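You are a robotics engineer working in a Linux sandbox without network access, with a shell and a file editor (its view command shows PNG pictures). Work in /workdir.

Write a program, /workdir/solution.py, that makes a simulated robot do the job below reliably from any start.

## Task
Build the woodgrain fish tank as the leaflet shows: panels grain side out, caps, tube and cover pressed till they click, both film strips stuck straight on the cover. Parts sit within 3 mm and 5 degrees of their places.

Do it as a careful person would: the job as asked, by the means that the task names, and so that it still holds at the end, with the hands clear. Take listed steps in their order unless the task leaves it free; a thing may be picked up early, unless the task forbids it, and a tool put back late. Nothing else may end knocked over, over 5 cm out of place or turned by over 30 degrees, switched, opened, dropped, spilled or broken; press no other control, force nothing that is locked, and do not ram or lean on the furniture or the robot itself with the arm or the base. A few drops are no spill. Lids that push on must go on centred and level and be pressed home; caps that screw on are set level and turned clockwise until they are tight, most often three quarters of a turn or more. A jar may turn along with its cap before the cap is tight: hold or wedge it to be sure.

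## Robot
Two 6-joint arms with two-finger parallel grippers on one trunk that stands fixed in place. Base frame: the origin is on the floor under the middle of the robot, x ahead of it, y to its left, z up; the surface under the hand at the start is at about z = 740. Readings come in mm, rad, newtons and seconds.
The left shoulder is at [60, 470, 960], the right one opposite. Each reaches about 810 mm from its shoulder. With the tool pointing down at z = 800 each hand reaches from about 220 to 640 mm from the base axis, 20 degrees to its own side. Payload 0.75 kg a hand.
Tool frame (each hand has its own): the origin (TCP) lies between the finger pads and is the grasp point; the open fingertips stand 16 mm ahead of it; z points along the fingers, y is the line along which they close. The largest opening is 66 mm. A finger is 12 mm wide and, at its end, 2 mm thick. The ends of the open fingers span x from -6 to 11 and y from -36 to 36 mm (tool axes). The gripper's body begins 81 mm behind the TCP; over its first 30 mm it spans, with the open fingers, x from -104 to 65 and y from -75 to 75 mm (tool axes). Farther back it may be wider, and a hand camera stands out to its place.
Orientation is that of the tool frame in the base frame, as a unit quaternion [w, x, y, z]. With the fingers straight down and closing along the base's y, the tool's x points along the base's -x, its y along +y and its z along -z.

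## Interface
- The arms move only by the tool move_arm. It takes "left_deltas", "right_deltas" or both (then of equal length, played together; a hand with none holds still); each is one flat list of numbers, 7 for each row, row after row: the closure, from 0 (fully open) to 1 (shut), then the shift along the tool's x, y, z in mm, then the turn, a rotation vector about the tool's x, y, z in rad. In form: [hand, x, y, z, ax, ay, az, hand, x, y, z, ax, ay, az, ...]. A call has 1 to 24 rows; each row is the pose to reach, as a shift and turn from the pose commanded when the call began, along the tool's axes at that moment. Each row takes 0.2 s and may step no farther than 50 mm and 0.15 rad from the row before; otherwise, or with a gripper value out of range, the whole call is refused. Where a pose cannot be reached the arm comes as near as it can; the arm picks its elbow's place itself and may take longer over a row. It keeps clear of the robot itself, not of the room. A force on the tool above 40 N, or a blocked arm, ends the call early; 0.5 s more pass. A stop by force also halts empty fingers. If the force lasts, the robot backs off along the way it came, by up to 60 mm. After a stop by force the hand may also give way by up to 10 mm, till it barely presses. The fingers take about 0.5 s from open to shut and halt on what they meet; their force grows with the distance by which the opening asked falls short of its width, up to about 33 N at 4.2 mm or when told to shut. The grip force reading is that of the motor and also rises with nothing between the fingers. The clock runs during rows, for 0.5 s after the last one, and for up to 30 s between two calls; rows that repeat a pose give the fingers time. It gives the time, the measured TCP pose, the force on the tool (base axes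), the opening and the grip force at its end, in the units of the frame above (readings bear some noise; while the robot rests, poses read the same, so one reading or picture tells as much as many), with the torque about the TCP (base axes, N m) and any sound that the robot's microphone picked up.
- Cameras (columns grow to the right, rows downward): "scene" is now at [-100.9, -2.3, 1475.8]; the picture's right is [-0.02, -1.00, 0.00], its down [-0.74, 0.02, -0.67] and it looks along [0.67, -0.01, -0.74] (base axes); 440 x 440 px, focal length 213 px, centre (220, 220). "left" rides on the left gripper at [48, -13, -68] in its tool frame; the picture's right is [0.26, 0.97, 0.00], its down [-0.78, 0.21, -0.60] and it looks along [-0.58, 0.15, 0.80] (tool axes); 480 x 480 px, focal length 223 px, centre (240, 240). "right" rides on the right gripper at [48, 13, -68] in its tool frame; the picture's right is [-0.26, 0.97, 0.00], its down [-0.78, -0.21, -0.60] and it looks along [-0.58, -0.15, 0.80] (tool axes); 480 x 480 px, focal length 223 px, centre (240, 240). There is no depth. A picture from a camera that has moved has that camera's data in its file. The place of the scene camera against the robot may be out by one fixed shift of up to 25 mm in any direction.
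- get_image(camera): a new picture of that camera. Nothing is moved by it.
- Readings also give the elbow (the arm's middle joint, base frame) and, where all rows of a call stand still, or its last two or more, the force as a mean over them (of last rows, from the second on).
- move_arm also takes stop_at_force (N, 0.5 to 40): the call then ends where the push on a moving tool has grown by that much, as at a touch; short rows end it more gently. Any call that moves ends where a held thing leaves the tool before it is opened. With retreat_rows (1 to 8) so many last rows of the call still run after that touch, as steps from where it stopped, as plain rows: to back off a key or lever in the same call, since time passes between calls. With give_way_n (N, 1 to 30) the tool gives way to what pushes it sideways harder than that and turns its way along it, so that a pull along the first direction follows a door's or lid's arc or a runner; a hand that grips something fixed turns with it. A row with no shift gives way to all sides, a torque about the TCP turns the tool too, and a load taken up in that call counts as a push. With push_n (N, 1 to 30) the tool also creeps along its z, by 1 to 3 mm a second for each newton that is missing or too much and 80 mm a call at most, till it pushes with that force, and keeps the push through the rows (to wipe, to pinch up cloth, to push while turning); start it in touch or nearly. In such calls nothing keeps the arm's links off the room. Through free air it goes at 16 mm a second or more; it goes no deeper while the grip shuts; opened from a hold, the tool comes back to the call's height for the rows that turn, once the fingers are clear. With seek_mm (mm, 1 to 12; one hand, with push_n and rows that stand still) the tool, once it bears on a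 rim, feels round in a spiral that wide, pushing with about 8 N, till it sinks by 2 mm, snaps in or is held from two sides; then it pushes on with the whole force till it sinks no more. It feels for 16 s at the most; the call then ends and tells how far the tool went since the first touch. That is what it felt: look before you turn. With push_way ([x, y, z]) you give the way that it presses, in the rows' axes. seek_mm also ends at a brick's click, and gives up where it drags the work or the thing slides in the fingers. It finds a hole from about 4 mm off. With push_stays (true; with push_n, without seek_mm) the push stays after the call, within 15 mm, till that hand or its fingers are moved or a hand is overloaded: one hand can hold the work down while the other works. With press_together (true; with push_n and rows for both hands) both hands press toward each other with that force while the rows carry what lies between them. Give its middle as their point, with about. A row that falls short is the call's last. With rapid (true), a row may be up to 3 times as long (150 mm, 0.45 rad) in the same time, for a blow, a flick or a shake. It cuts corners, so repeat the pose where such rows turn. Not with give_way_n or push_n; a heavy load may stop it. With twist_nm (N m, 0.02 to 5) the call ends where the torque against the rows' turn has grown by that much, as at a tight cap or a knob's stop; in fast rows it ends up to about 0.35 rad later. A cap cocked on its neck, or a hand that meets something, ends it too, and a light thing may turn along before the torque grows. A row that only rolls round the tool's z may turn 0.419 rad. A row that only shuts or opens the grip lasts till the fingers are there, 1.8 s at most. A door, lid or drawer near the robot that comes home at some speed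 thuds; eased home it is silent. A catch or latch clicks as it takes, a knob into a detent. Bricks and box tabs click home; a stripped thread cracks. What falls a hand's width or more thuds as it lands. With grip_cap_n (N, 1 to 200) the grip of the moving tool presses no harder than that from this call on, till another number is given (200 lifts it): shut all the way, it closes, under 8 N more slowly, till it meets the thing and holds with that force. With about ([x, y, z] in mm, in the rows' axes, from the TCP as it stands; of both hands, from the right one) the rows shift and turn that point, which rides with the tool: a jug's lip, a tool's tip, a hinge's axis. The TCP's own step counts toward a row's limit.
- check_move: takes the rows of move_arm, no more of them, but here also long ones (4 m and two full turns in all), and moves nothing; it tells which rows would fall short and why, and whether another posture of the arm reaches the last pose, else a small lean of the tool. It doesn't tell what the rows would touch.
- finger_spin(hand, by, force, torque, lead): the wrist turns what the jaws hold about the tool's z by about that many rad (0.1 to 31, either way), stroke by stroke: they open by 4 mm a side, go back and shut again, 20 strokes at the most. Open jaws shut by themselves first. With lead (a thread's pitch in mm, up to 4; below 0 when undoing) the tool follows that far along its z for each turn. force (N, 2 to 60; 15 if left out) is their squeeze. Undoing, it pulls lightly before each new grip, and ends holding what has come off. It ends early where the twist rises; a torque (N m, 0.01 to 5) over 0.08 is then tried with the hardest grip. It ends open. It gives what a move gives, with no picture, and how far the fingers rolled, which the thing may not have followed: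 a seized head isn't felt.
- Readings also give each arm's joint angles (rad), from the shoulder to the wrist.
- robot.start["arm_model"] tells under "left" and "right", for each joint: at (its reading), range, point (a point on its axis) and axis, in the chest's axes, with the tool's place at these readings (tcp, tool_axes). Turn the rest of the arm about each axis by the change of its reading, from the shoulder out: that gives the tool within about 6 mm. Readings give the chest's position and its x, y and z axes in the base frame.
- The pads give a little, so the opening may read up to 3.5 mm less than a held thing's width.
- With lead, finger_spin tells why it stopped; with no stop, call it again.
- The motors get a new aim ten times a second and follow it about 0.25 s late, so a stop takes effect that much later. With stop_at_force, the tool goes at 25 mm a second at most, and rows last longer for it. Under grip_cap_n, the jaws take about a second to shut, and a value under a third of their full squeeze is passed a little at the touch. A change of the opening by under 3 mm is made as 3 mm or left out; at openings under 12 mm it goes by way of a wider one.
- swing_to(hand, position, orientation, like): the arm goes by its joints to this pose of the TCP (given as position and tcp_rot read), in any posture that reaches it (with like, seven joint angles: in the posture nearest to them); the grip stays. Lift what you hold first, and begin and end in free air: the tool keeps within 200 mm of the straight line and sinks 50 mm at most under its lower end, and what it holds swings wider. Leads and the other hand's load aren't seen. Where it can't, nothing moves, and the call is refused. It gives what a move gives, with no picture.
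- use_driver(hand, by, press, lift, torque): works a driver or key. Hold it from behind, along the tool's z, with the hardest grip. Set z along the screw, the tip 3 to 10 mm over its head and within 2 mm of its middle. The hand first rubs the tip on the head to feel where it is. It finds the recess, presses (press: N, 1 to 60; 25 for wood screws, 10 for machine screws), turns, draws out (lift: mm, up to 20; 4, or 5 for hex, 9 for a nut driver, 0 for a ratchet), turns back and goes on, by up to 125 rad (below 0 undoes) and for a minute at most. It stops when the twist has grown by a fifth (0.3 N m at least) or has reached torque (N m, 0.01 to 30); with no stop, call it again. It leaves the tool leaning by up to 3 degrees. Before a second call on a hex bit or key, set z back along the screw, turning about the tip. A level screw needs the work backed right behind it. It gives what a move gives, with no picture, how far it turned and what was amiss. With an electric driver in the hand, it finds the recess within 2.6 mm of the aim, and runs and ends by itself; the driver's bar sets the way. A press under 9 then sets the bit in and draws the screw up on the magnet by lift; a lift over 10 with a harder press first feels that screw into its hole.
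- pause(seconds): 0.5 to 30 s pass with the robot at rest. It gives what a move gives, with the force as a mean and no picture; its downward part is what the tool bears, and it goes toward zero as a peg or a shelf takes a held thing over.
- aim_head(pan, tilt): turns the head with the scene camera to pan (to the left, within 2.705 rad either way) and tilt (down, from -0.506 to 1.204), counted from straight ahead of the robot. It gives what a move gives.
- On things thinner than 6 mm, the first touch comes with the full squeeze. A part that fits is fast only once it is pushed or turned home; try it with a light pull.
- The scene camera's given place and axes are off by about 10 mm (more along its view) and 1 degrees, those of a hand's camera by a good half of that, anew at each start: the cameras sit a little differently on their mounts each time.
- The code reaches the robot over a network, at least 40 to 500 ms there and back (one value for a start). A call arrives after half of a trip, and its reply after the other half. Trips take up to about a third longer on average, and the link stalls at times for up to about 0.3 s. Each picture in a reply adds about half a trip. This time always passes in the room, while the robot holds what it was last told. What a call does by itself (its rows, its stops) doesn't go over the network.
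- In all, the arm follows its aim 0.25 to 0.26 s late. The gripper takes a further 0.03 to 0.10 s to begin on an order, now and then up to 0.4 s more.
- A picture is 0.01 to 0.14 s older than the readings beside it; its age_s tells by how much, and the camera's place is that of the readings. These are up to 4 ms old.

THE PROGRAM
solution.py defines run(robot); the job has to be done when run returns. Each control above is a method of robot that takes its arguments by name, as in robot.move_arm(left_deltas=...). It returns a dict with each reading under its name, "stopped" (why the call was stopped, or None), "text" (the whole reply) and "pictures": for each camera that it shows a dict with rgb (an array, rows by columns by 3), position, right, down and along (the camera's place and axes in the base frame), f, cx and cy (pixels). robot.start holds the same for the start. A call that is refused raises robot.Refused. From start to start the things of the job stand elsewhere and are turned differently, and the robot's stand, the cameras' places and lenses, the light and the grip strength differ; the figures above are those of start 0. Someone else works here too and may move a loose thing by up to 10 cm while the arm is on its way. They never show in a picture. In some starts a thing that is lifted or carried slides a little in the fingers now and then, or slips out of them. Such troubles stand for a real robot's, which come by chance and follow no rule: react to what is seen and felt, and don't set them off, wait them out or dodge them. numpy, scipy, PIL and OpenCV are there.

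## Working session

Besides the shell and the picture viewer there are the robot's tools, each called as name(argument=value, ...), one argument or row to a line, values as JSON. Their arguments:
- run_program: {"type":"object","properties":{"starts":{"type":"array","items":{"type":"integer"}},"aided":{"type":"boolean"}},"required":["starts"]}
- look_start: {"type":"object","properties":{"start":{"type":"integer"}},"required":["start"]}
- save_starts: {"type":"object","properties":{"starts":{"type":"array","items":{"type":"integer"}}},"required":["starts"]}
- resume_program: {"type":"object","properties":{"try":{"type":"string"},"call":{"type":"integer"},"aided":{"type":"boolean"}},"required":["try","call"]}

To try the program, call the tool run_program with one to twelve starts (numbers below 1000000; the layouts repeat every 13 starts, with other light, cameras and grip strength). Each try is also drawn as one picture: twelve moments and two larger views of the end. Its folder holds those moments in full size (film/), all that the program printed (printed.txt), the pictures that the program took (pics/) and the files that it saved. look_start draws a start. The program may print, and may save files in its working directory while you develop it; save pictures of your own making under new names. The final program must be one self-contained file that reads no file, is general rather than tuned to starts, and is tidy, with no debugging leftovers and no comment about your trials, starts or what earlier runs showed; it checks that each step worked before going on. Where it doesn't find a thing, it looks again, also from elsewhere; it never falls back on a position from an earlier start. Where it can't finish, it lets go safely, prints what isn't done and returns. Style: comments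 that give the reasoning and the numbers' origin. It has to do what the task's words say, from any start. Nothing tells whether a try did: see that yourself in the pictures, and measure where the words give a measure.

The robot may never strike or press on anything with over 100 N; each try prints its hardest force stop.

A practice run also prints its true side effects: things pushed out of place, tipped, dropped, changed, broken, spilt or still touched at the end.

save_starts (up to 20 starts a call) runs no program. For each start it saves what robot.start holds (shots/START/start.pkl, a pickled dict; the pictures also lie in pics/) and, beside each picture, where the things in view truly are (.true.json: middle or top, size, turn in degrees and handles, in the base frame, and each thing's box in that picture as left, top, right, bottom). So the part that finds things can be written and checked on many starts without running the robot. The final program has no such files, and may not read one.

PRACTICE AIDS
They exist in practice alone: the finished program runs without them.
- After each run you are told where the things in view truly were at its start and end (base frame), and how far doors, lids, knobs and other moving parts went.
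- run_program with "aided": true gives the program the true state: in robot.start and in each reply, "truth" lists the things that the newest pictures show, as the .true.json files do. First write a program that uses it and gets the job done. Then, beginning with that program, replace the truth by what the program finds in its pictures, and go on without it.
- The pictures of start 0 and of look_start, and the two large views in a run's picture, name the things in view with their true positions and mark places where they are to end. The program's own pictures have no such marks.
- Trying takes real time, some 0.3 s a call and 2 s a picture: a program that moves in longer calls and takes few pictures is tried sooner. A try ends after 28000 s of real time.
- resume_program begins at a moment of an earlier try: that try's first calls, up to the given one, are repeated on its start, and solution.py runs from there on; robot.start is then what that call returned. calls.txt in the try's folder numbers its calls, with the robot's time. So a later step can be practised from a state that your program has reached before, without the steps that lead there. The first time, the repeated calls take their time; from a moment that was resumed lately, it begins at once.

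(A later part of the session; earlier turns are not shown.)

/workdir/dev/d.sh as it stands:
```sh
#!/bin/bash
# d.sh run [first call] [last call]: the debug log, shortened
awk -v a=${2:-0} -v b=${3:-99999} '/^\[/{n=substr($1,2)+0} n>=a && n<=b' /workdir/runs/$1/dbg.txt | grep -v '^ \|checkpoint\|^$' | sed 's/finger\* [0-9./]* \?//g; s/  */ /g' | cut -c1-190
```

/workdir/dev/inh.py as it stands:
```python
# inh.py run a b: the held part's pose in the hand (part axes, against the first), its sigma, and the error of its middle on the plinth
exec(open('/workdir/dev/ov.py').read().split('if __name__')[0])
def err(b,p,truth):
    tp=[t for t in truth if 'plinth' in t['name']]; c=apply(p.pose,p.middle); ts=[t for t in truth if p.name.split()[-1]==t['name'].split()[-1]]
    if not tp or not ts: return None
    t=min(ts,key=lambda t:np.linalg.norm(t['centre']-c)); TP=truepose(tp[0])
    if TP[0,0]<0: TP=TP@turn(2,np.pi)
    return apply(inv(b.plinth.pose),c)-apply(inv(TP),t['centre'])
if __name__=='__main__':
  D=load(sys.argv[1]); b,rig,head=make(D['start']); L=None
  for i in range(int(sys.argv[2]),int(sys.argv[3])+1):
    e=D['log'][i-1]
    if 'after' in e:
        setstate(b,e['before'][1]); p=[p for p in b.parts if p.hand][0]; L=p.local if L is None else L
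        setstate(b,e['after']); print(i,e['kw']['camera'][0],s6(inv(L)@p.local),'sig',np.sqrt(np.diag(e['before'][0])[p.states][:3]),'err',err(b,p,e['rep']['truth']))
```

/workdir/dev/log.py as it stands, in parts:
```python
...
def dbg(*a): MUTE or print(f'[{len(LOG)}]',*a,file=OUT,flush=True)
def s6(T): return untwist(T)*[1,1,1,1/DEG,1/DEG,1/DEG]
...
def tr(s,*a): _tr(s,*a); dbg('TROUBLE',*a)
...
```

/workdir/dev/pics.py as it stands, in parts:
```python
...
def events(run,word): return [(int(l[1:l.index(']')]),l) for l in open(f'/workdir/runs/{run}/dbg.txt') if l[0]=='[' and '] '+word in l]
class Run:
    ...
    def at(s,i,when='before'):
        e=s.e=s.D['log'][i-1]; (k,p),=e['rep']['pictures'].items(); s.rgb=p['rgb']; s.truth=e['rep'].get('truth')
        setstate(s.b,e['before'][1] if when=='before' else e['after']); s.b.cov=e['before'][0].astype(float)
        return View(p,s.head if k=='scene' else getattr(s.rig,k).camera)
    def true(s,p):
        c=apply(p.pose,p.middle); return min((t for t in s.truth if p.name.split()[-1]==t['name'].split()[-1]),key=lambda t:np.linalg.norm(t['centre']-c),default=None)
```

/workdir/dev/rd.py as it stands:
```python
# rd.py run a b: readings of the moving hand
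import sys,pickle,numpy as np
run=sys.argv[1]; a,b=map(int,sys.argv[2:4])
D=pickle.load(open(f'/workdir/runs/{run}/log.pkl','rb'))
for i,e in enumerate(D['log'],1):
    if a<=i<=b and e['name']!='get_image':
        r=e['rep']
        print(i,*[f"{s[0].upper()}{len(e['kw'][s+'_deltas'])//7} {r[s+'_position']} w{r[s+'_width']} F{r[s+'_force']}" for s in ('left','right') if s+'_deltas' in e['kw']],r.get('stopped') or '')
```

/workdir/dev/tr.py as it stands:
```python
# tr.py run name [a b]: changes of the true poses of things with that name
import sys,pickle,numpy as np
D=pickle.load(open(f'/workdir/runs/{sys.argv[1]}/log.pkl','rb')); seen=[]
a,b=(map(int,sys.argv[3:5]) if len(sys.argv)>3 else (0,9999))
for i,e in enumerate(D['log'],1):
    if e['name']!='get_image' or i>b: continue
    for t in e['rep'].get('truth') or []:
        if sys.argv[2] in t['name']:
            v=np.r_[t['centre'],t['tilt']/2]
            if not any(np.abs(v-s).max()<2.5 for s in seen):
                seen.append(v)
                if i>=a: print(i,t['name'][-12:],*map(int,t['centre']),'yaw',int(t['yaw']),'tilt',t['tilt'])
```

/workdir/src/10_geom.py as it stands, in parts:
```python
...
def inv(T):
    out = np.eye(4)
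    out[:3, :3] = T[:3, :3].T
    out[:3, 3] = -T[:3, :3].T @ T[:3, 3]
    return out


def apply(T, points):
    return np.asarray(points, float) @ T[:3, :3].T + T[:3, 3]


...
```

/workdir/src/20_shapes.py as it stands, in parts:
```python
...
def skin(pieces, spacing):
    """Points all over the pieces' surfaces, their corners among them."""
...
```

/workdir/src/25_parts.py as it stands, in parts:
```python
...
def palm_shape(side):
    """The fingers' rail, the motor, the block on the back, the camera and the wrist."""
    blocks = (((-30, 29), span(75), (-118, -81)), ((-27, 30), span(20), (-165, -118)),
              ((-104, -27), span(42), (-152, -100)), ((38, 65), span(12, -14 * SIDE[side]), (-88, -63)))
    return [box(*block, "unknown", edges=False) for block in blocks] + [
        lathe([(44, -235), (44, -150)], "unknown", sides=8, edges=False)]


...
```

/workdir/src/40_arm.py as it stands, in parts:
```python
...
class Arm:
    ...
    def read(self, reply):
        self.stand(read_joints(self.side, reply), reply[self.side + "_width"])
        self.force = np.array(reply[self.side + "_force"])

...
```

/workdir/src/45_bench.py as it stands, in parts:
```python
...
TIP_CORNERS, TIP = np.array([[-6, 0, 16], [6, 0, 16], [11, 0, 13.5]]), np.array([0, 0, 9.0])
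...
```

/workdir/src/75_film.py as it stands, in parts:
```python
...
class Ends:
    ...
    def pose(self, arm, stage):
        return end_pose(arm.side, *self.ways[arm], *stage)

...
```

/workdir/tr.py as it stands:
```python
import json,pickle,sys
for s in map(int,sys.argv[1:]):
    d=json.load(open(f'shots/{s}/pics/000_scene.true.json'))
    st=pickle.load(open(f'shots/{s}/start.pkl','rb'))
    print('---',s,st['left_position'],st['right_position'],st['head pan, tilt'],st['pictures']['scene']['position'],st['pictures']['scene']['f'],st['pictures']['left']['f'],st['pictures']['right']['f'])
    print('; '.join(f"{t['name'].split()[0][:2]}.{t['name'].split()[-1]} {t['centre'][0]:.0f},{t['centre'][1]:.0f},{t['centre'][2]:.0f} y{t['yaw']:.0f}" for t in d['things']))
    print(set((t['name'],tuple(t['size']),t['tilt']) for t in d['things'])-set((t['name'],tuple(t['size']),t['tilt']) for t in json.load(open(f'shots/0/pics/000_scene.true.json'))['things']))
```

```bash
cd /workdir && dev/d.sh 035_start94 462 620 | grep -v '\] look' | cut -c1-170 | uniq | head -50; python3 dev/tr.py 035_start94 cover 440 620;  python3 dev/rd.py 035_start94 470 478; python3 dev/rd.py 035_start94 494 502
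```

```text
[463] height 6.3 at [ 0.4 1.2 6.1 -0.1 0.3 -0.2] +-2.7 
[465] >> None | heard: snap
[465] push 3 tip [554.1 -1.5 898.1] force [-6.5 -4.3 4.2] 2s
[466] push 0.15 tip [553.8 -1.6 898. ] force [-1.4 0.3 1.2] 
[469] SEATED [-0.2 0. -0. -0.1 0. 0.1]
[469] ===== 14 advance cover clock None
[469] plan_route cover right 2.2 at [ 0. -36. 17.] dir [ 0. 0.7 -0.7] to [550. -1. 884.] 
[469] pick cover right
[477] clasp True width 55.1 off [ 2.3 0. -2.3 0. -0. 0. ] 
[478] >> stopped in row 7 (right hand): the held thing left the tool; the commanded pose is now the measured one | 
[478] TROUBLE stopped on the way
[481] search
[492] find cover True [ -37. -302. -0. 0. 0. -6.] 
[492] plan_route cover right 3.1 at [ 0. -51. 19.] dir [ 0. 0.7 -0.7] to [550. -1. 884.] 
[492] pick cover right
[498] clasp True width 55.2 off [-1.3 0. -1.2 0. 0.1 0. ] 
[500] plan_route cover right 3.2 at [ -0. -51. 17.] dir [ 0. 0.7 -0.7] to [550. -1. 884.] 
[500] insert right
[501] >> stopped in row 8 (right hand): the held thing left the tool; the commanded pose is now the measured one | heard: thud
[501] TROUBLE stopped on the way
[504] search
[515] find cover False [ 36. -244. 166. 1. -11. -3.] 3s
[533] find cover False [ 36. -244. 166. 1. -11. -3.] 3s
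[533] TROUBLE a part isn't in sight
[533] search
[544] find cover False [ 36. -244. 166. 1. -11. -3.] 3s
[562] find cover False [ 36. -244. 166. 1. -11. -3.] 3s
[562] TROUBLE a part isn't in sight
[562] search
[573] find cover False [ 36. -244. 166. 1. -11. -3.] 3s
[591] find cover False [ 36. -244. 166. 1. -11. -3.] 3s
[591] TROUBLE a part isn't in sight
[591] search
[602] find cover False [ 36. -244. 166. 1. -11. -3.] 3s
[620] find cover True [ 124. -282. 4. 20. 3. -174.] 2s
[620] best_station [24.2 -9.4 2.8] -> None 113s
[620] TROUBLE no hand can take it there
[620] best_station [24.2 -9.4 2.8] -> None 130s
[620] TROUBLE no hand can take it there
[620] best_station [24.2 -9.4 2.8] -> None 141s
[620] TROUBLE no hand can take it there
[620] best_station [24.2 -9.4 2.8] -> None 138s
[620] TROUBLE no hand can take it there
[620] best_station [24.2 -9.4 2.8] -> None 133s
[620] TROUBLE no hand can take it there
[620] best_station [24.2 -9.4 2.8] -> None 132s
[620] TROUBLE no hand can take it there
[620] ===== 15 retire clock 1374.1
[620] ===== 16 retire clock 1374.1
482 light cover 458 -301 764 yaw -96 tilt 0
500 light cover 459 -303 808 yaw -96 tilt 0
505 light cover 611 -282 764 yaw -85 tilt 180
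470 L14 [331.0, 439.0, 1054.7] w66.0 F[-0.9, -0.4, -1.6] 
471 R16 [469.4, -335.7, 814.3] w27.3 F[0.5, -0.9, -0.6] 
472 R4 [469.4, -335.7, 814.5] w66.0 F[0.4, -0.1, -0.2] 
474 R7 [466.0, -333.7, 771.1] w66.0 F[-0.2, -0.1, 0.6] 
475 R4 [466.1, -334.1, 769.6] w66.0 F[0.1, 0.5, 0.2] 
476 R5 [465.7, -333.6, 766.2] w66.0 F[1.4, 0.6, -1.1] 
477 R4 [465.5, -333.7, 766.1] w55.1 F[1.9, -1.0, -0.3] 
478 R7 [464.9, -333.6, 809.3] w1.7 F[2.3, -0.2, -0.5] stopped in row 7 (right hand): the held thing left the tool; the commanded pose is now the measured one
495 R7 [450.9, -350.4, 768.2] w66.0 F[-0.7, -0.3, -0.6] 
496 R4 [450.5, -350.4, 768.6] w66.0 F[0.5, -0.3, 0.1] 
497 R4 [451.4, -349.7, 768.0] w66.0 F[-1.4, 0.7, 1.2] 
498 R4 [452.4, -350.2, 768.1] w55.2 F[0.4, 0.4, 1.0] 
499 R7 [452.1, -351.8, 811.5] w55.2 F[0.9, 0.3, -1.4] 
501 R22 [522.8, -293.3, 928.9] w0.0 F[-1.4, 0.3, -0.2] stopped in row 8 (right hand): the held thing left the tool; the commanded pose is now the measured one
502 R4 [522.6, -293.1, 929.1] w66.0 F[1.4, 0.5, 0.2] 
```

```bash
cd /workdir && cat > dev/slips.py <<'EOF'
import sys,glob,re,collections
picks=collections.Counter()
for f in [f for a in sys.argv[1:] for f in sorted(glob.glob(f'/workdir/runs/{a}*/dbg.txt'))]:
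    out=[];plan=act=cl='';n=0
    for l in open(f):
        w=re.sub(r' +',' ',l).split()
        if len(w)<2 or l[0]!='[': continue
        if w[1]=='plan_route' and len(w)>5: plan=re.sub(r' +',' ',l).split('plan_route ')[1].split(' to ')[0]
        if w[1] in('pick','insert','set_down','hand_over','press_home','slide','put_aside'): act=w[1]
        if w[1]=='pick': picks[w[-2]]+=1; n+=1
        if w[1]=='clasp': cl=w[4]
        if 'left the tool' in l and act!='press_home': out.append(f'{w[0]} pick#{n} {act} {plan} w{cl} row{w[5]}')
    if out: print(f.split('/')[-2],*out,sep='\n    ')
print(picks)
EOF
python3 dev/slips.py 027 028 029 03
```

```text
027_start45
    [474] pick#13 insert cover right 0.7 at [ -0. -22. 18.] dir [ 0. 0.7 -0.7] w55.1 row6
027_start51
    [330] pick#7 insert cap right 0.6 at [-4. 4. 20.] dir [ 0.4 -0.4 -0.8] w14.6 row3
027_start7
    [401] pick#12 pick cover right 0.5 at [ 0. -6. 17.] dir [ 0. 0.7 -0.7] w54.9 row7
029_start55
    [405] pick#9 insert tank left 0.1 at [-58. 5. 109.] dir [ 0. -0.5 -0.9] w2.6 row6
    [546] pick#13 insert cover right 0.7 at [ 0. -22. 17.] dir [-0. 0.7 -0.7] w55.1 row17
030_start53
    [383] pick#0   w row12
032_start55
    [430] pick#11 pick cap right 0.4 at [-3. -2. 19.] dir [ 0.3 0.2 -0.9] w14.5 row8
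032_start57
    [303] pick#9 pick cap right 1.6 at [-14. -5. 4.] dir [0.9 0.3 0.4] w14.8 row2
032_start65
    [469] pick#12 pick cover right 0.4 at [ 0. -5. 18.] dir [ 0. 0.6 -0.8] w55.0 row6
033_start57
    [631] pick#18 insert cover right 0.5 at [ 0. -5. 18.] dir [-0. 0.6 -0.8] w55.0 row24
033_start61
    [443] pick#13 insert cover right 0.5 at [ 0. -21. 18.] dir [-0. 0.7 -0.7] w54.9 row5
034_start57
    [356] pick#14 pick cap right 0.8 at [-14. 0. 12.] dir [ 0.9 0. -0.5] w13.3 row6
    [404] pick#16 pick cap right 1.2 at [-13. 5. 12.] dir [ 0.8 -0.3 -0.5] w13.3 row3
034_start79
    [373] pick#10 pick hood right 1.9 at [-36. 0. 28.] dir [ 0.7 0. -0.7] w43.2 row5
035_start94
    [478] pick#13 pick cover right 2.2 at [ 0. -36. 17.] dir [ 0. 0.7 -0.7] w55.1 row7
    [501] pick#14 insert cover right 3.2 at [ -0. -51. 17.] dir [ 0. 0.7 -0.7] w55.2 row8
Counter({'cap': 267, 'panel': 225, 'cover': 63, 'hood': 59, 'tank': 50, 'tube': 47})
```

```bash
cd /workdir && cat dev/pics.py | head -30; cat dev/log.py | head -60
```

```text
# helpers to try vision code on logged pictures
exec(open('/workdir/dev/inh.py').read().split('if __name__==')[0])
def events(run,word): return [(int(l[1:l.index(']')]),l) for l in open(f'/workdir/runs/{run}/dbg.txt') if l[0]=='[' and '] '+word in l]
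class Run:
    def __init__(s,run): s.name=run; s.D=load(run); s.b,s.rig,s.head=make(s.D['start']); s.pics=[i for i,e in enumerate(s.D['log'],1) if 'before' in e]
    def at(s,i,when='before'):
        e=s.e=s.D['log'][i-1]; (k,p),=e['rep']['pictures'].items(); s.rgb=p['rgb']; s.truth=e['rep'].get('truth')
        setstate(s.b,e['before'][1] if when=='before' else e['after']); s.b.cov=e['before'][0].astype(float)
        return View(p,s.head if k=='scene' else getattr(s.rig,k).camera)
    def true(s,p):
        c=apply(p.pose,p.middle); return min((t for t in s.truth if p.name.split()[-1]==t['name'].split()[-1]),key=lambda t:np.linalg.norm(t['centre']-c),default=None)
# ---- development only ----
import pickle, time, traceback, sys
np.set_printoptions(precision=1, suppress=True, linewidth=200)
LOG=[]; OUT=open('dbg.txt','w')
MUTE=[]
def dbg(*a): MUTE or print(f'[{len(LOG)}]',*a,file=OUT,flush=True)
def s6(T): return untwist(T)*[1,1,1,1/DEG,1/DEG,1/DEG]
class Spy:
    def __init__(s,r): s.r=r; s.start=r.start; s.Refused=r.Refused; s.truth=r.start.get('truth'); s.t=0
    def __getattr__(s,n):
        def f(**kw):
            t=time.time(); rep=getattr(s.r,n)(**kw); s.t+=time.time()-t
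            if rep.get('truth'): s.truth=rep['truth']
            LOG.append(dict(name=n,kw=kw,rep=dict(rep)))
            extra=[l for l in rep['text'].split('\n') if l and not l.startswith(('clock','left_','right_','chest','head pan','left joints','right joints','stops so far','stopped'))]
            if n!='get_image' and (extra or rep.get('stopped')): dbg('  >>',rep.get('stopped'),'|',' / '.join(extra)[:300])
            return rep
        return f
def note(**kw): LOG[-1].update(kw)
def snapshot(w): return [(w.nodes.index(n.parent) if n.parent else None,n.local.copy(),getattr(n,'joints',None),n.found) for n in w.nodes]
_fit=World.fit
def fit(w,view,bodies,*a,**k):
    e=view.entry if view.hands is None else None
    if e is not None and 'before' not in e: e['before']=(w.cov.astype(np.float32),snapshot(w))
    s=_fit(w,view,bodies,*a,**k)
    if e is not None: e['after']=snapshot(w)
    return s
World.fit=fit
_vi=View.__init__
def vi(v,*a): _vi(v,*a); v.entry=LOG[-1] if LOG and LOG[-1]['name']=='get_image' else None
View.__init__=vi
_look=Scout.look
def look(s,camera,*a,**k):
    v=_look(s,camera,*a,**k); v.entry['after']=snapshot(s.bench); sh,n=tally(v.supports.values())
    dbg(f'  look {camera.name[0]} {sh:.2f}/{n:.0f}',*[f"{b.name}{'*' if b.hand else ''}{'' if b.found else '(LOST)'} {x[0]:.2f}/{x[1]:.0f}" for b,x in v.supports.items() if (x[1]>7 and x[0]<.7) or not b.found or (b.hand and b.name!='finger')])
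    return v
Scout.look=look
def traced(cls,name,fmt=None):
    f=getattr(cls,name) if cls else globals()[name]
    def g(*a,**k):
        if not fmt: dbg(name,*[getattr(x,'name',None) or x.side for x in a if isinstance(x,(Node,Arm))]); return f(*a,**k)
        t=time.time(); r=f(*a,**k); dbg(name,fmt(r,*a),f'{time.time()-t:.0f}s' if time.time()-t>2 else ''); return r
    setattr(cls,name,g) if cls else globals().__setitem__(name,g)
traced(None,'find',lambda r,p,s:f'{p.name} {p.found} {s6(p.local).round()}')
traced(None,'plan_route',lambda r,p,*a:p.name+' '+' + '.join(f'{l.arm.side} {l.cost:.1f} at {l.grasp.pose[:3,3].round()} dir {l.grasp.pose[:3,2]} to {l.goal[:3,3].round()}' for l in r or []))
for _n in ('search','pick','slide','hand_over','set_down','insert','press_home','put_aside','inspect'): traced(Builder,_n)
traced(None,'height',lambda r,p,s:f'{r:.1f} at {s6(inv(s.host.pose@s.pose)@p.pose)} +-{uncertainty(p,s.host,p.world.cov):.1f}')
traced(Builder,'push',lambda r,s,a,f,*m:f'{f} tip {apply(a.tool.pose,TIP)} force {a.force}')
traced(Finisher,'see_strip',lambda r,h,s,*a:f'{r} {min((s6(inv(p)@s.local) for p in FILM_PLACES.values()),key=np.linalg.norm)}')
traced(Ends,'__init__',lambda r,e,*a:list(e.ways.values()))
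traced(Ends,'move',lambda r,e,f,s,*a:f'{s[-1]} {s6(inv(f[-1])@e.between())} {e.rig.left.force} {e.rig.right.force} {[(*map(int,t["centre"]),t["tilt"]) for t in e.rig.robot.truth or [] if "strip" in t["name"]]}')
traced(Finisher,'dab'); traced(Finisher,'take_back')
_ins=Builder.insert
def ins(s,a,seat): p=a.held; _ins(s,a,seat); dbg('SEATED',s6(inv(seat.host.pose@seat.pose)@p.pose))
Builder.insert=ins
_cm=Rig.command
def cm(s,tracks,**k): r=_cm(s,tracks,**k); note(aims={a.side:(a.aim,a.tool.joints) for a in tracks}); return r
Rig.command=cm
traced(Builder,'clasp',lambda r,s,a,p,g:f'{r} width {a.width} off {s6(p.local@g.pose)}')
_bs=Builder.best_station
```

```bash
cd /workdir && cat > dev/creep.py <<'EOF'
# creep.py name runs..: where the pad's spot lies on the held part, picture by picture
import sys
_a=sys.argv[1:]
exec(open('/workdir/dev/pics.py').read())
import glob
for f in [f for a in _a[1:] for f in sorted(glob.glob(f'/workdir/runs/{a}*/log.pkl'))]:
    R=Run(f.split('/')[-2]); out=[]; held=None
    for i in R.pics:
        R.at(i,'after'); p=next((p for p in R.b.parts if isinstance(p.parent,Tool) and _a[0] in p.name),None)
        if p is not held and p: out.append('|')
        held=p
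        if p:
            t=apply(inv(p.local),TIP); tr=R.true(p); clock=next(e['rep']['clock'] for e in R.D['log'][:i][::-1] if 'clock' in e['rep'])
            if out[-1]=='|': t0=clock; out.append(f'y{t[1]:.0f}')
            out.append(f"{clock-t0:.0f}s:{t[2]:.1f}/{tr['tilt'] if tr else '?'}")
    print(R.name[4:],*out)
EOF
python3 dev/creep.py cover 035 034
```

```text
start101 | y-15 0s:7.6/0 5s:7.5/1 10s:7.6/1 12s:7.6/1 12s:7.5/1 16s:7.5/0 30s:7.6/0
start102 | y-16 0s:10.0/0 15s:10.0/0 20s:10.0/0 23s:10.0/1 23s:10.0/1 28s:10.1/0 35s:10.0/0
start103 | y-15 0s:7.4/0 6s:10.4/4 15s:10.3/4 17s:10.3/1 17s:10.1/1 22s:10.3/1 37s:10.0/0
start104 | y1 0s:7.8/0 13s:7.8/1 19s:7.9/1 21s:7.8/1 21s:7.9/1 25s:8.0/0 38s:8.3/0
start92 | y-31 0s:6.8/0 11s:6.8/0 | y-30 0s:10.6/0 6s:10.5/1 12s:10.7/1 15s:10.7/0 15s:10.6/0 19s:10.2/0 35s:10.0/0
start93 | y-14 0s:8.6/0 6s:8.6/1 12s:8.3/1 14s:8.4/1 14s:8.3/1 18s:8.3/0 32s:8.2/0
start94 | y-45 0s:10.5/0
start95 | y-16 0s:7.9/0 6s:8.0/1 12s:8.2/0 15s:8.0/0 15s:8.0/0 20s:8.3/1 34s:8.4/0
start96 | y-31 0s:6.8/0 14s:6.8/0 | y-30 0s:10.5/0 7s:10.4/0 14s:10.5/0 16s:10.5/1 16s:10.5/1 21s:10.5/0 36s:10.5/0
start97 | y-15 0s:5.7/1 12s:5.8/1 | y-0 0s:7.0/0 5s:7.0/1 10s:7.2/1 12s:7.2/1 12s:7.2/1 33s:7.3/0 | y-14 0s:11.0/0 6s:10.4/1 10s:10.7/1 13s:10.5/1 13s:10.6/1 17s:10.8/1 30s:11.0/1
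start98 | y-15 0s:7.6/0 6s:7.7/1 10s:7.7/0 12s:7.6/1 12s:7.7/0 16s:7.6/0 30s:7.6/0
start99 | y-31 0s:7.0/0 12s:6.9/0 | y-29 0s:10.7/0 6s:10.6/1 11s:11.1/0 13s:11.0/0 13s:10.9/0 18s:10.8/1 32s:10.8/0
start57 | y-45 0s:10.2/0 6s:9.9/5 14s:10.4/5 17s:10.3/2 17s:10.1/2 22s:10.5/2 38s:10.7/0
start61 | y-15 0s:7.7/0 6s:7.7/1 12s:7.7/1 14s:7.7/0 14s:7.7/0 19s:7.9/0 33s:8.0/0
start68 | y-16 0s:6.9/0 10s:6.9/0 | y0 0s:8.3/0 6s:8.4/1 10s:7.9/1 12s:7.9/1 12s:7.8/1 16s:8.1/1 29s:8.1/0
start69 | y-31 0s:7.2/0 13s:7.2/0 | y-31 0s:10.7/0 6s:11.4/1 10s:11.3/1 12s:11.3/1 12s:11.3/1 15s:11.7/1 29s:12.3/1
start71 | y-15 0s:7.9/0 5s:7.8/0 10s:7.9/0 12s:7.9/0 12s:7.9/0 16s:8.6/0 31s:8.6/0
start77 | y-15 0s:7.2/0 9s:7.0/1 | y-1 0s:7.0/0 0s:7.0/0 | y-14 0s:10.5/0 5s:10.4/1 10s:10.7/1 12s:10.7/1 12s:10.7/1 16s:11.1/0 30s:11.5/0
start79 | y-45 0s:7.5/0 6s:8.0/3 14s:8.0/3 16s:8.0/1 16s:7.8/1 21s:7.7/1 30s:7.6/0
start86 | y-30 0s:6.2/0 10s:6.2/0 | y-30 0s:10.5/0 6s:10.5/0 10s:10.7/0 12s:10.7/0 12s:10.6/0 16s:10.3/0
```

```bash
cd /workdir && cat > dev/slides.py <<'EOF'
# slides.py runs..: jumps of held parts in the fingers before the first push
import sys
_a=sys.argv[1:]
exec(open('/workdir/dev/pics.py').read())
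import glob
for f in [f for a in _a for f in sorted(glob.glob(f'/workdir/runs/{a}*/log.pkl'))]:
    try: R=Run(f.split('/')[-2]); R.at(R.pics[-1],'after')
    except Exception as e: continue
    out=[]; last=None; stops=[i for i,_ in events(R.name,'height')]; first={}
    for i in R.pics:
        R.at(i,'after'); p=next((p for p in R.b.parts if isinstance(p.parent,Tool)),None)
        if p and last and last[0] is p and last[1] is p.parent:
            if not any(i0<=s<=i for s in stops):
                d=apply(inv(p.local),TIP)-apply(inv(last[2]),TIP); a=s6(inv(last[2])@p.local)[3:]
                if np.linalg.norm(d)>2 or np.linalg.norm(a)>(8 if p.small else 3): out.append(f"{p.name}@{i} {d.round(0)} {np.linalg.norm(a):.0f}deg;")
        else: i0=i
        last=p and (p,p.parent,p.local)
    print(R.name,*out)
EOF
python3 dev/slides.py 032 033 034 035
```

```text
032_start55 short panel@205 [ 0.  2. -2.] 1deg;
032_start56 long panel@70 [ 0.  1. -2.] 0deg; short panel@160 [ 0.  1. -2.] 1deg;
032_start57 long panel@57 [ 0.  1. -4.] 1deg; tank@441 [ 0.  2. -1.] 2deg;
032_start58 long panel@76 [ 0. -1. -0.] 3deg; short panel@190 [0. 1. 0.] 3deg; short panel@217 [ 0.  2. -2.] 2deg;
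032_start59 short panel@158 [ 0.  1. -2.] 0deg;
032_start60 short panel@136 [ 0.  0. -3.] 1deg;
032_start61 long panel@99 [0. 0. 2.] 0deg;
032_start62
032_start63 long panel@52 [ 0. -1.  1.] 4deg; long panel@83 [ 0. -0.  2.] 2deg; long panel@85 [-0.  0.  1.] 4deg; short panel@152 [ 0.  2. -3.] 1deg; hood@363 [0. 0. 3.] 0deg;
032_start64 long panel@77 [ 0. -0. -2.] 2deg;
032_start65 short panel@172 [ 0.  1. -2.] 2deg;
032_start66 long panel@94 [ 0. -0. -2.] 0deg; short panel@135 [ 0.  1. -2.] 1deg; short panel@163 [ 0.  2. -3.] 1deg;
033_start57 long panel@57 [-0.  0. -3.] 1deg; long panel@82 [ 0. -2. -1.] 1deg; short panel@151 [-0.  1.  0.] 5deg;
033_start58 short panel@170 [ 0.  2. -3.] 1deg; hood@430 [ 0. -2.  6.] 1deg;
033_start61 long panel@52 [ 0. -0.  0.] 4deg; short panel@124 [ 0.  2. -2.] 1deg; short panel@153 [-0.  2. -0.] 3deg;
033_start62
033_start63 short panel@137 [ 0. -2. -2.] 2deg; cover@453 [0. 3. 0.] 1deg;
033_start64 long panel@65 [ 1. -0. -4.] 1deg; short panel@130 [ 0.  1. -2.] 0deg; short panel@157 [ 0.  1. -3.] 0deg;
033_start68
033_start73 short panel@210 [ 0.  1. -2.] 1deg;
034_start57 long panel@57 [ 0. -1. -3.] 2deg; long panel@82 [ 0. -1. -1.] 4deg; short panel@108 [-0. -0.  3.] 0deg; short panel@110 [1. 2. 5.] 3deg; short panel@137 [ 0.  2. -3.] 1deg;
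034_start61 short panel@95 [0. 2. 1.] 1deg; short panel@125 [ 0. -1. -2.] 2deg;
034_start68 long panel@109 [ 0.  2. -1.] 1deg; short panel@217 [ 0.  2. -2.] 0deg;
034_start69 long panel@79 [-0. -0.  1.] 4deg; short panel@160 [ 0.  2. -1.] 2deg; tank@342 [ 0.  3. -1.] 2deg; cover@447 [0. 2. 1.] 1deg;
034_start71 short panel@157 [ 0.  2. -2.] 1deg;
034_start77 short panel@149 [ 0. -1. -2.] 1deg; short panel@177 [ 0.  2. -2.] 1deg;
034_start79 short panel@194 [ 0.  1. -2.] 1deg; hood@403 [0. 0. 0.] 4deg;
034_start86 short panel@165 [ 0.  1. -3.] 1deg;
035_start101 long panel@71 [ 0. -1.  1.] 4deg; long panel@94 [ 0. -0. -2.] 2deg; short panel@162 [-0. -2.  3.] 4deg; short panel@165 [ 0.  2. -2.] 0deg; tank@326 [0. 0. 2.] 1deg; hood@354 [-0.  0.  1.] 4deg;
035_start102 short panel@133 [ 0. -0. -2.] 1deg; short panel@161 [ 0.  2. -3.] 1deg;
035_start103 long panel@67 [ 1. -0. -3.] 1deg; short panel@144 [ 0. -1. -2.] 2deg; short panel@173 [ 0.  2. -1.] 1deg; cover@436 [ 0. -0.  3.] 3deg;
035_start104 long panel@65 [-0. -1.  0.] 3deg; hood@452 [ 0. -1.  5.] 0deg;
035_start92 long panel@91 [ 0. -1. -2.] 1deg; short panel@134 [ 0.  1. -3.] 1deg;
035_start93 long panel@103 [0. 1. 6.] 3deg; short panel@146 [ 0.  1. -3.] 0deg; short panel@174 [ 0.  1. -2.] 1deg; tank@473 [ 0.  3. -1.] 2deg;
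035_start94 short panel@168 [ 0.  2. -1.] 1deg; tank@389 [0. 0. 2.] 0deg;
035_start95 long panel@71 [ 0. -1. -3.] 1deg; short panel@157 [ 0.  2. -2.] 1deg;
035_start96 tank@489 [-0.  2.  1.] 0deg;
035_start97 short panel@164 [ 0.  1. -2.] 0deg; hood@377 [-0. -1.  4.] 2deg;
035_start98 short panel@157 [ 0.  2. -2.] 1deg;
035_start99 short panel@138 [ 0.  2. -3.] 1deg; short panel@168 [ 0.  1. -2.] 1deg;
```

```bash
cd /workdir && for x in 027_start45:474 027_start7:401 029_start55:546 032_start65:469 033_start57:631 033_start61:443; do r=${x%:*}; c=${x#*:}; echo $r $(python3 dev/tr.py $r cover $((c-2)) $((c+12)) | sed 's/light cover//' | tr '\n' '|') $(python3 dev/rd.py $r $c $c | cut -c1-40); done; grep -n "cover\*" runs/035_start102/dbg.txt | cut -c1-90 | head -5; sed -n 6,30p dev/ov.py
```

```text
027_start45 474 L11 [392.8, 347.0, 1062.9] w0.0 F[0.
027_start7 404 412 -250 764 yaw -89 tilt 0| 401 R7 [424.2, -257.9, 819.3] w0.0 F[0.8
029_start55 545 467 -301 806 yaw -90 tilt 0|549 500 -64 901 yaw -106 tilt 157| 546 R22 [538.7, -39.8, 995.9] w0.0 F[0.8
032_start65 469 R7 [399.0, -328.8, 812.0] w6.9 F[-1.
033_start57 630 417 -200 810 yaw -90 tilt 0|635 123 -299 15 yaw -114 tilt 180| 631 R24 [260.4, -173.5, 1092.7] w0.0 F[0
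033_start61 442 415 -256 809 yaw -90 tilt 1|447 443 -258 764 yaw -95 tilt 0| 443 R23 [453.6, -250.9, 922.4] w0.0 F[0.
376:[459]   look r 0.99/126 cover* 1.00/51
379:[463]   look r 1.00/116 cover* 0.00/0
380:[465]   look l 0.94/428 cover* 0.94/48
381:[467]   look r 1.00/3 cover* 1.00/1
382:[468]   look l 0.91/417 cover* 0.56/36
        n.parent=None if par is None else N[par]; n.local=loc; n.found=found
        if q is not None: n.joints=q; n.weights=n.basis(q)
if __name__=="__main__":
  os.system("rm -f /workdir/v/a.png")
  D=load(sys.argv[1]); b,rig,head=make(D['start']); ims=[]; size=int(sys.argv[3])
  for a in sys.argv[4:]:
    plain=a.endswith('-'); i,*z=a.rstrip('-').split(':'); e=D['log'][int(i)-1]; (k,p),=e['rep']['pictures'].items()
    v=View(p,head if k=='scene' else getattr(rig,k).camera); setstate(b,e['after'] if 'after' in e else next(l['after'] for l in D['log'][int(i)::-1] if 'after' in l))
    B=[f for a_ in rig.arms for f in a_.fingers]+b.bodies(); crop=None; w=v.size
    if z:
        w=2*int(z[-1])
        if len(z)==3: u=[int(z[0]),int(z[1])]
        else:
            X=getattr(rig,z[0]).tool.pose[:3,3] if z[0] in SIDE else [apply(q.pose,q.middle) for q in b.parts if (q.hand if z[0]=='held' else z[0] in q.name)][0]
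            u=v.pixels(apply(inv(v.camera.pose),X)); u=u if k=='scene' else v.size-1-u
        crop=(*u,w)
    ims.append(overlay(b,v,p['rgb'],[] if plain else B,size/w,crop,flip=k!='scene',text=f'{i} {k[0]}')[:size,:size])
  sheet(ims,int(sys.argv[2]))
```

```bash
cd /workdir && python3 dev/ov.py 035_start102 2 480 465:held:70- 468:held:70- 459- 459 && cp v/a.png v/b.png && python3 dev/ov.py 035_start94 2 480 500- 500 510:cover:90- 512:cover:90-; dev/d.sh 035_start94 504 516
```

```text
[504] search
[505] look s 0.88/192 film strip 0.58/12
[507] look l 0.91/501 short panel 0.42/60
[509] look l 0.88/612 short panel 0.43/65
[512] look r 0.97/549
[514] look r 0.96/621
[515] find cover False [ 36. -244. 166. 1. -11. -3.] 3sTraceback (most recent call last):
  File "/workdir/dev/ov.py", line 12, in <module>
    plain=a.endswith('-'); i,*z=a.rstrip('-').split(':'); e=D['log'][int(i)-1]; (k,p),=e['rep']['pictures'].items()
                                                                                ^^^^^^
ValueError: not enough values to unpack (expected 1, got 0)
```

View /workdir/v/b.png

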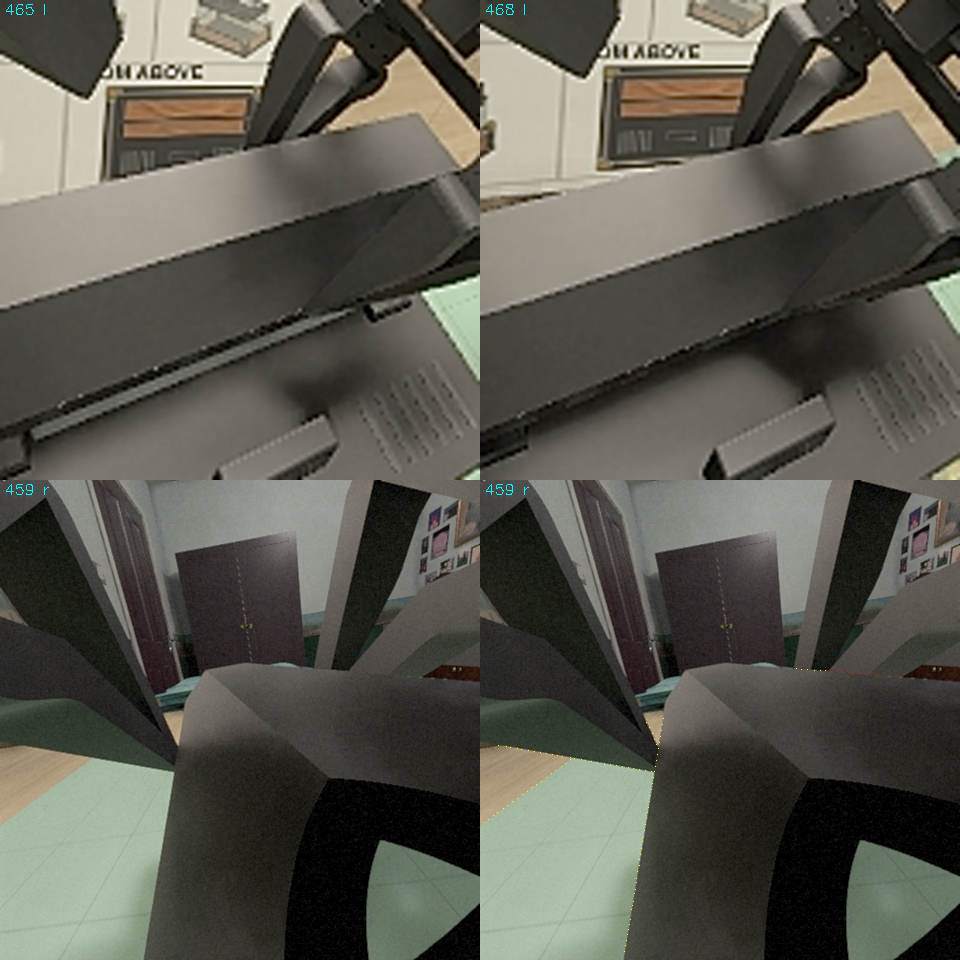

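```bash
cd /workdir && python3 dev/ov.py 035_start94 2 480 500 512- 514- 528-
```

```text
(no output)
```

View /workdir/v/a.png

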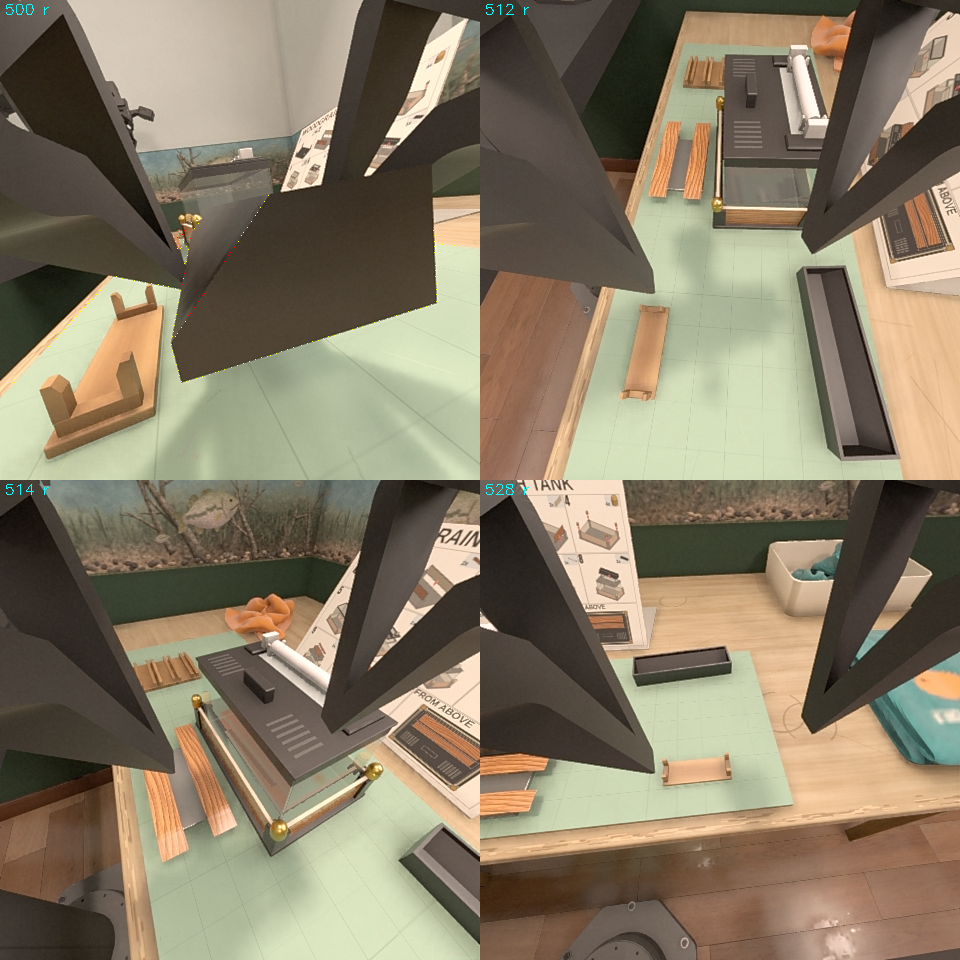

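```bash
cd /workdir && cat > dev/selfgap.py <<'EOF'
import sys
_a=sys.argv[1:]
exec(open('/workdir/dev/pics.py').read())
import glob
for f in [f for a in _a for f in sorted(glob.glob(f'/workdir/runs/{a}*/log.pkl'))]:
    try: R=Run(f.split('/')[-2]); R.at(R.pics[-1],'after')
    except Exception as e: continue
    out=[]; last=None
    for i in R.pics:
        R.at(i,'after'); p=next((p for p in R.b.parts if isinstance(p.parent,Tool)),None)
        if p and (p,p.parent)!=last:
            P=apply(inv(p.local),skin(palm_shape(p.parent.side),4)); d=np.min([(P@pc.normals.T+pc.offsets).max(1) for pc in p.pieces])
            if d<6 or p.name=='cover': out.append(f'{p.name}@{i}:{d:.0f} cam_z {p.parent.pose[2,0]:.1f};')
        last=p and (p,p.parent)
    for i,l in events(R.name,'  >>'):
        if 'left the tool' in l:
            r=R.D['log'][i-1]['rep']; s='left' if 'left hand' in l else 'right'; out.append(f"SLIP@{i} cam_z {Rotation.from_quat(np.roll(r[s+'_tcp_rot'],-1)).as_matrix()[2,0]:.1f}")
    print(R.name[:3],R.name[9:],*out)
EOF
python3 dev/selfgap.py 027 029 032 033 034 035
```

```text
027 2 cover@375:20 cam_z 0.7;
027 45 cover@427:24 cam_z 0.7; SLIP@474 cam_z -0.1
027 46
027 47
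027 48 cover@405:20 cam_z 0.7;
027 49 cover@385:20 cam_z 0.7;
027 50 cover@456:-1 cam_z -0.6;
027 51 SLIP@330 cam_z -0.6
027 7 cover@421:20 cam_z 0.7; SLIP@401 cam_z 0.7
029 47 cover@561:23 cam_z 0.7;
029 49 cover@489:26 cam_z 0.6;
029 50 cover@474:26 cam_z 0.6;
029 52 cover@452:27 cam_z 0.6;
029 53 cover@512:0 cam_z -0.8;
029 54 cover@485:20 cam_z 0.7;
029 55 cover@545:23 cam_z 0.7; SLIP@405 cam_z -0.5 SLIP@546 cam_z 0.7
032 55 SLIP@406 cam_z 0.0 SLIP@430 cam_z -0.4
032 56 cover@472:20 cam_z 0.7;
032 57 cover@545:20 cam_z 0.7; SLIP@303 cam_z 0.4
032 58
032 59 cover@417:20 cam_z 0.7;
032 60 cover@482:23 cam_z 0.7;
032 61
032 62
032 63 cover@446:1 cam_z -0.6;
032 64
032 65 cover@490:27 cam_z 0.6; SLIP@469 cam_z 0.6
032 66 cover@423:24 cam_z 0.7;
033 57 cover@630:25 cam_z 0.6; SLIP@631 cam_z 0.6
033 58 cover@500:29 cam_z 0.7; SLIP@256 cam_z -0.0
033 61 cover@442:24 cam_z 0.7; cover@465:21 cam_z 0.7; SLIP@443 cam_z 0.7
033 62 cover@429:26 cam_z 0.6;
033 63 cover@447:0 cam_z -0.6;
033 64 cover@402:22 cam_z 0.7;
033 68
033 73 cover@540:23 cam_z 0.7;
034 57 cover@562:30 cam_z 0.7; SLIP@356 cam_z 0.5 SLIP@404 cam_z 0.4
034 61 cover@387:20 cam_z 0.7;
034 68 cover@571:19 cam_z 0.7; cover@586:19 cam_z 0.7;
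034 69 cover@429:21 cam_z 0.7; cover@445:13 cam_z -0.7;
034 71 cover@449:20 cam_z 0.7;
034 77 tank@349:-1 cam_z -0.6; cover@439:20 cam_z 0.7; cover@454:18 cam_z 0.7; cover@470:1 cam_z -0.7;
034 79 cover@462:28 cam_z 0.7; SLIP@373 cam_z -0.7
034 86 cover@421:20 cam_z 0.7; cover@439:12 cam_z -0.7;
035 101 cover@420:20 cam_z 0.7;
035 102 cover@459:6 cam_z -0.6;
035 103 tank@344:-1 cam_z -0.6; cover@434:20 cam_z 0.7;
035 104 cover@512:24 cam_z 0.6;
035 92 cover@427:20 cam_z 0.7; cover@444:13 cam_z -0.7;
035 93 cover@565:21 cam_z 0.7;
035 94 cover@500:27 cam_z -0.7; SLIP@478 cam_z 0.7 SLIP@501 cam_z -0.7
035 95 cover@555:20 cam_z 0.7; SLIP@316 cam_z -0.0
035 96 cover@573:21 cam_z 0.7; cover@588:12 cam_z -0.7;
035 97 cover@435:18 cam_z 0.7; cover@450:19 cam_z 0.7; cover@475:2 cam_z -0.7;
035 98 cover@392:20 cam_z 0.7;
035 99 cover@409:20 cam_z 0.7; cover@426:12 cam_z -0.7;
```

```bash
cd /workdir && dev/d.sh 035_start104 244 372 | grep -v '\] look' | cut -c1-120; python3 dev/tr.py 035_start104 cap 250 372
```

```text
[245] plan_route cap right 0.4 at [ 2. -4. 20.] dir [-0.3 0.4 -0.9] to [404. 97. 800.] 
[245] insert right
[256] height 7.9 at [-0.1 0.7 7.9 -0.4 -0.2 0.2] +-1.0 
[257] push 4 tip [402.2 96.1 813. ] force [-1. -2.3 3.9] 4s
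[258] push 6 tip [402.2 96.1 812.9] force [ 0.2 -0.5 6.1] 
[258] height 2.1 at [ 0.2 -1.6 2. -0.7 -0.3 -0.1] +-1.1 
[259] height 2.4 at [-0.5 -0.4 2.3 -0.9 -0.4 -0.5] +-1.3 
[260] push 3 tip [402.1 96. 813.1] force [-0.8 -1.6 4. ] 
[261] push 8 tip [402. 95.9 813. ] force [ 1.3 -0.1 5.6] 
[262] push 12 tip [402. 95.9 812.7] force [ 5. 6.4 14.2] 
[263] push 16 tip [402. 95.9 812.6] force [ 2.5 5. 16.2] 
[264] height 2.1 at [-0.8 -0.1 1.9 -1.4 -0.6 -0.4] +-1.4 
[265] push 0.15 tip [402.1 95.6 813.4] force [-2.8 -3.9 -0.2] 
[268] SEATED [ 0.2 0.4 0.4 -0.3 0.4 0. ]
[268] press_home cap
[275] push 3 tip [402.9 94.9 823.4] force [ 2.5 -1.4 5.6] 
[276] push 8 tip [402.8 94.9 823. ] force [-0.1 -0.6 8.9] 
[277] push 12 tip [401.7 94.6 821.9] force [ 0.7 -3.4 12.6] 
[278] push 16 tip [401.6 94.7 821.5] force [ 1.6 -3.4 19.1] 
[279] push 20 tip [401.5 94.8 821.4] force [ 0.8 -1.5 21.3] 
[280] push 24 tip [401.2 94.9 821.4] force [-2.7 0.1 22.3] 
[281] push 28 tip [401.1 95.1 821.3] force [ 2.7 -5.6 26.9] 
[282] push 32 tip [401. 95.2 821.3] force [-1.2 -1.1 25. ] 
[283] push 36 tip [401. 95.2 821.2] force [ 2.4 -3.7 32.5] 
[284] push 0.15 tip [402. 93.9 823.3] force [-1.2 1.2 5.5] 
[286] TROUBLE the cap won't click
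[287] plan_route cap left 0.1 at [-1. 0. 19.] dir [ 0.1 -0. -1. ] to [403. 95. 800.] 
[287] pick cap left
[294] clasp True width 14.5 off [1.2 0. 0.2 0. 0.2 0. ] 
[296] plan_route cap left 0.0 at [-0. -0. 18.] dir [ 0.1 -0. -1. ] to [403. 95. 800.] 
[296] insert left
[306] height 2.3 at [-0.7 -0.5 2.2 -0.1 0.4 -0.1] +-0.9 
[307] push 3 tip [401.9 94.2 809.5] force [-0.4 0.6 5. ] 
[308] push 8 tip [402.1 94.5 809.2] force [ 1.7 -3.1 12.5] 
[309] push 12 tip [402. 94.6 809. ] force [ 3.5 -3. 14.2] 
[310] push 16 tip [402. 94.6 809. ] force [ 2.4 -1.6 16.2] 
[311] height 2.0 at [-1. -0.4 1.9 -0. 0.7 -0.5] +-1.1 
[312] push 0.15 tip [402.1 94.2 809.3] force [ 2.1 -1.4 5.6] 
[315] SEATED [-0.5 0.1 1.8 -0.4 -0.1 -0. ]
[315] press_home cap
[324] push 3 tip [402.6 96.5 823.4] force [ 2.1 -1.9 6.2] 
[325] push 8 tip [402.6 96.5 823. ] force [ 1.5 -3.1 12.5] 
[326] push 12 tip [402.6 96.4 822.9] force [-0.4 -0.8 14. ] 
[327] push 16 tip [401.1 96.2 821.8] force [ 2.8 -2.7 18.3] 
[328] push 20 tip [401. 96.4 821.6] force [-0.2 -1.6 22. ] 
[329] push 24 tip [401.1 96.4 821.6] force [ 0.7 -3.1 24.9] 
[330] push 28 tip [401. 96.6 821.6] force [ 1.2 -2.8 27.7] 
[331] push 32 tip [401. 96.8 821.5] force [ 1.9 -3.9 30.4] 
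[332] push 36 tip [400.8 97.1 821.5] force [ 0.9 -2. 28.3] 
[333] push 0.15 tip [401.2 96.3 823.1] force [ 2.8 -3.2 7.7] 
[335] TROUBLE the cap won't click
[336] plan_route cap left 0.1 at [-1. 0. 19.] dir [ 0.1 -0. -1. ] to [403. 96. 799.] 
[336] pick cap left
[342] clasp True width 15.0 off [-0.5 0. 1.8 0. 0.1 0. ] 2s
[344] plan_route cap left 0.0 at [-2. -0. 19.] dir [ 0.1 0. -1. ] to [403. 96. 799.] 
[344] insert left
[353] height 2.1 at [-0.7 -0.1 2.1 -0.2 -0.1 -0.1] +-0.9 
[354] push 3 tip [402.4 97.2 810.9] force [ 3.1 -3.3 11.7] 
[355] push 8 tip [401.9 97.3 810.9] force [ 3.8 -4.8 13.4] 
[356] push 12 tip [401.8 97.3 810.9] force [ 1.3 -2.7 12.4] 
[357] push 16 tip [401.7 97.4 810.8] force [ 2.3 -4.2 14.6] 
[358] height 1.4 at [-0.9 -0.7 1.4 -0.2 -0.1 -0.3] +-1.1 
[359] push 0.15 tip [401.7 97. 811.3] force [ 1.3 -1.3 2.6] 
[362] SEATED [-0.5 0.1 1.5 -0.2 -0.2 -0. ]
[362] press_home cap
[371] push 3 tip [402.3 96.6 824.2] force [-0.5 -1.3 6.8] 
[372] push 8 tip [402.2 97. 823.7] force [ 0.6 -2.3 12.6] 
253 corner cap 410 95 819 yaw 75 tilt 0
256 corner cap 411 97 814 yaw 75 tilt 1
259 corner cap 409 96 808 yaw 75 tilt 1
296 corner cap 409 97 853 yaw 81 tilt 1
298 corner cap 410 94 852 yaw 65 tilt 2
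303 corner cap 408 94 822 yaw 65 tilt 1
350 corner cap 410 97 823 yaw 43 tilt 1
```

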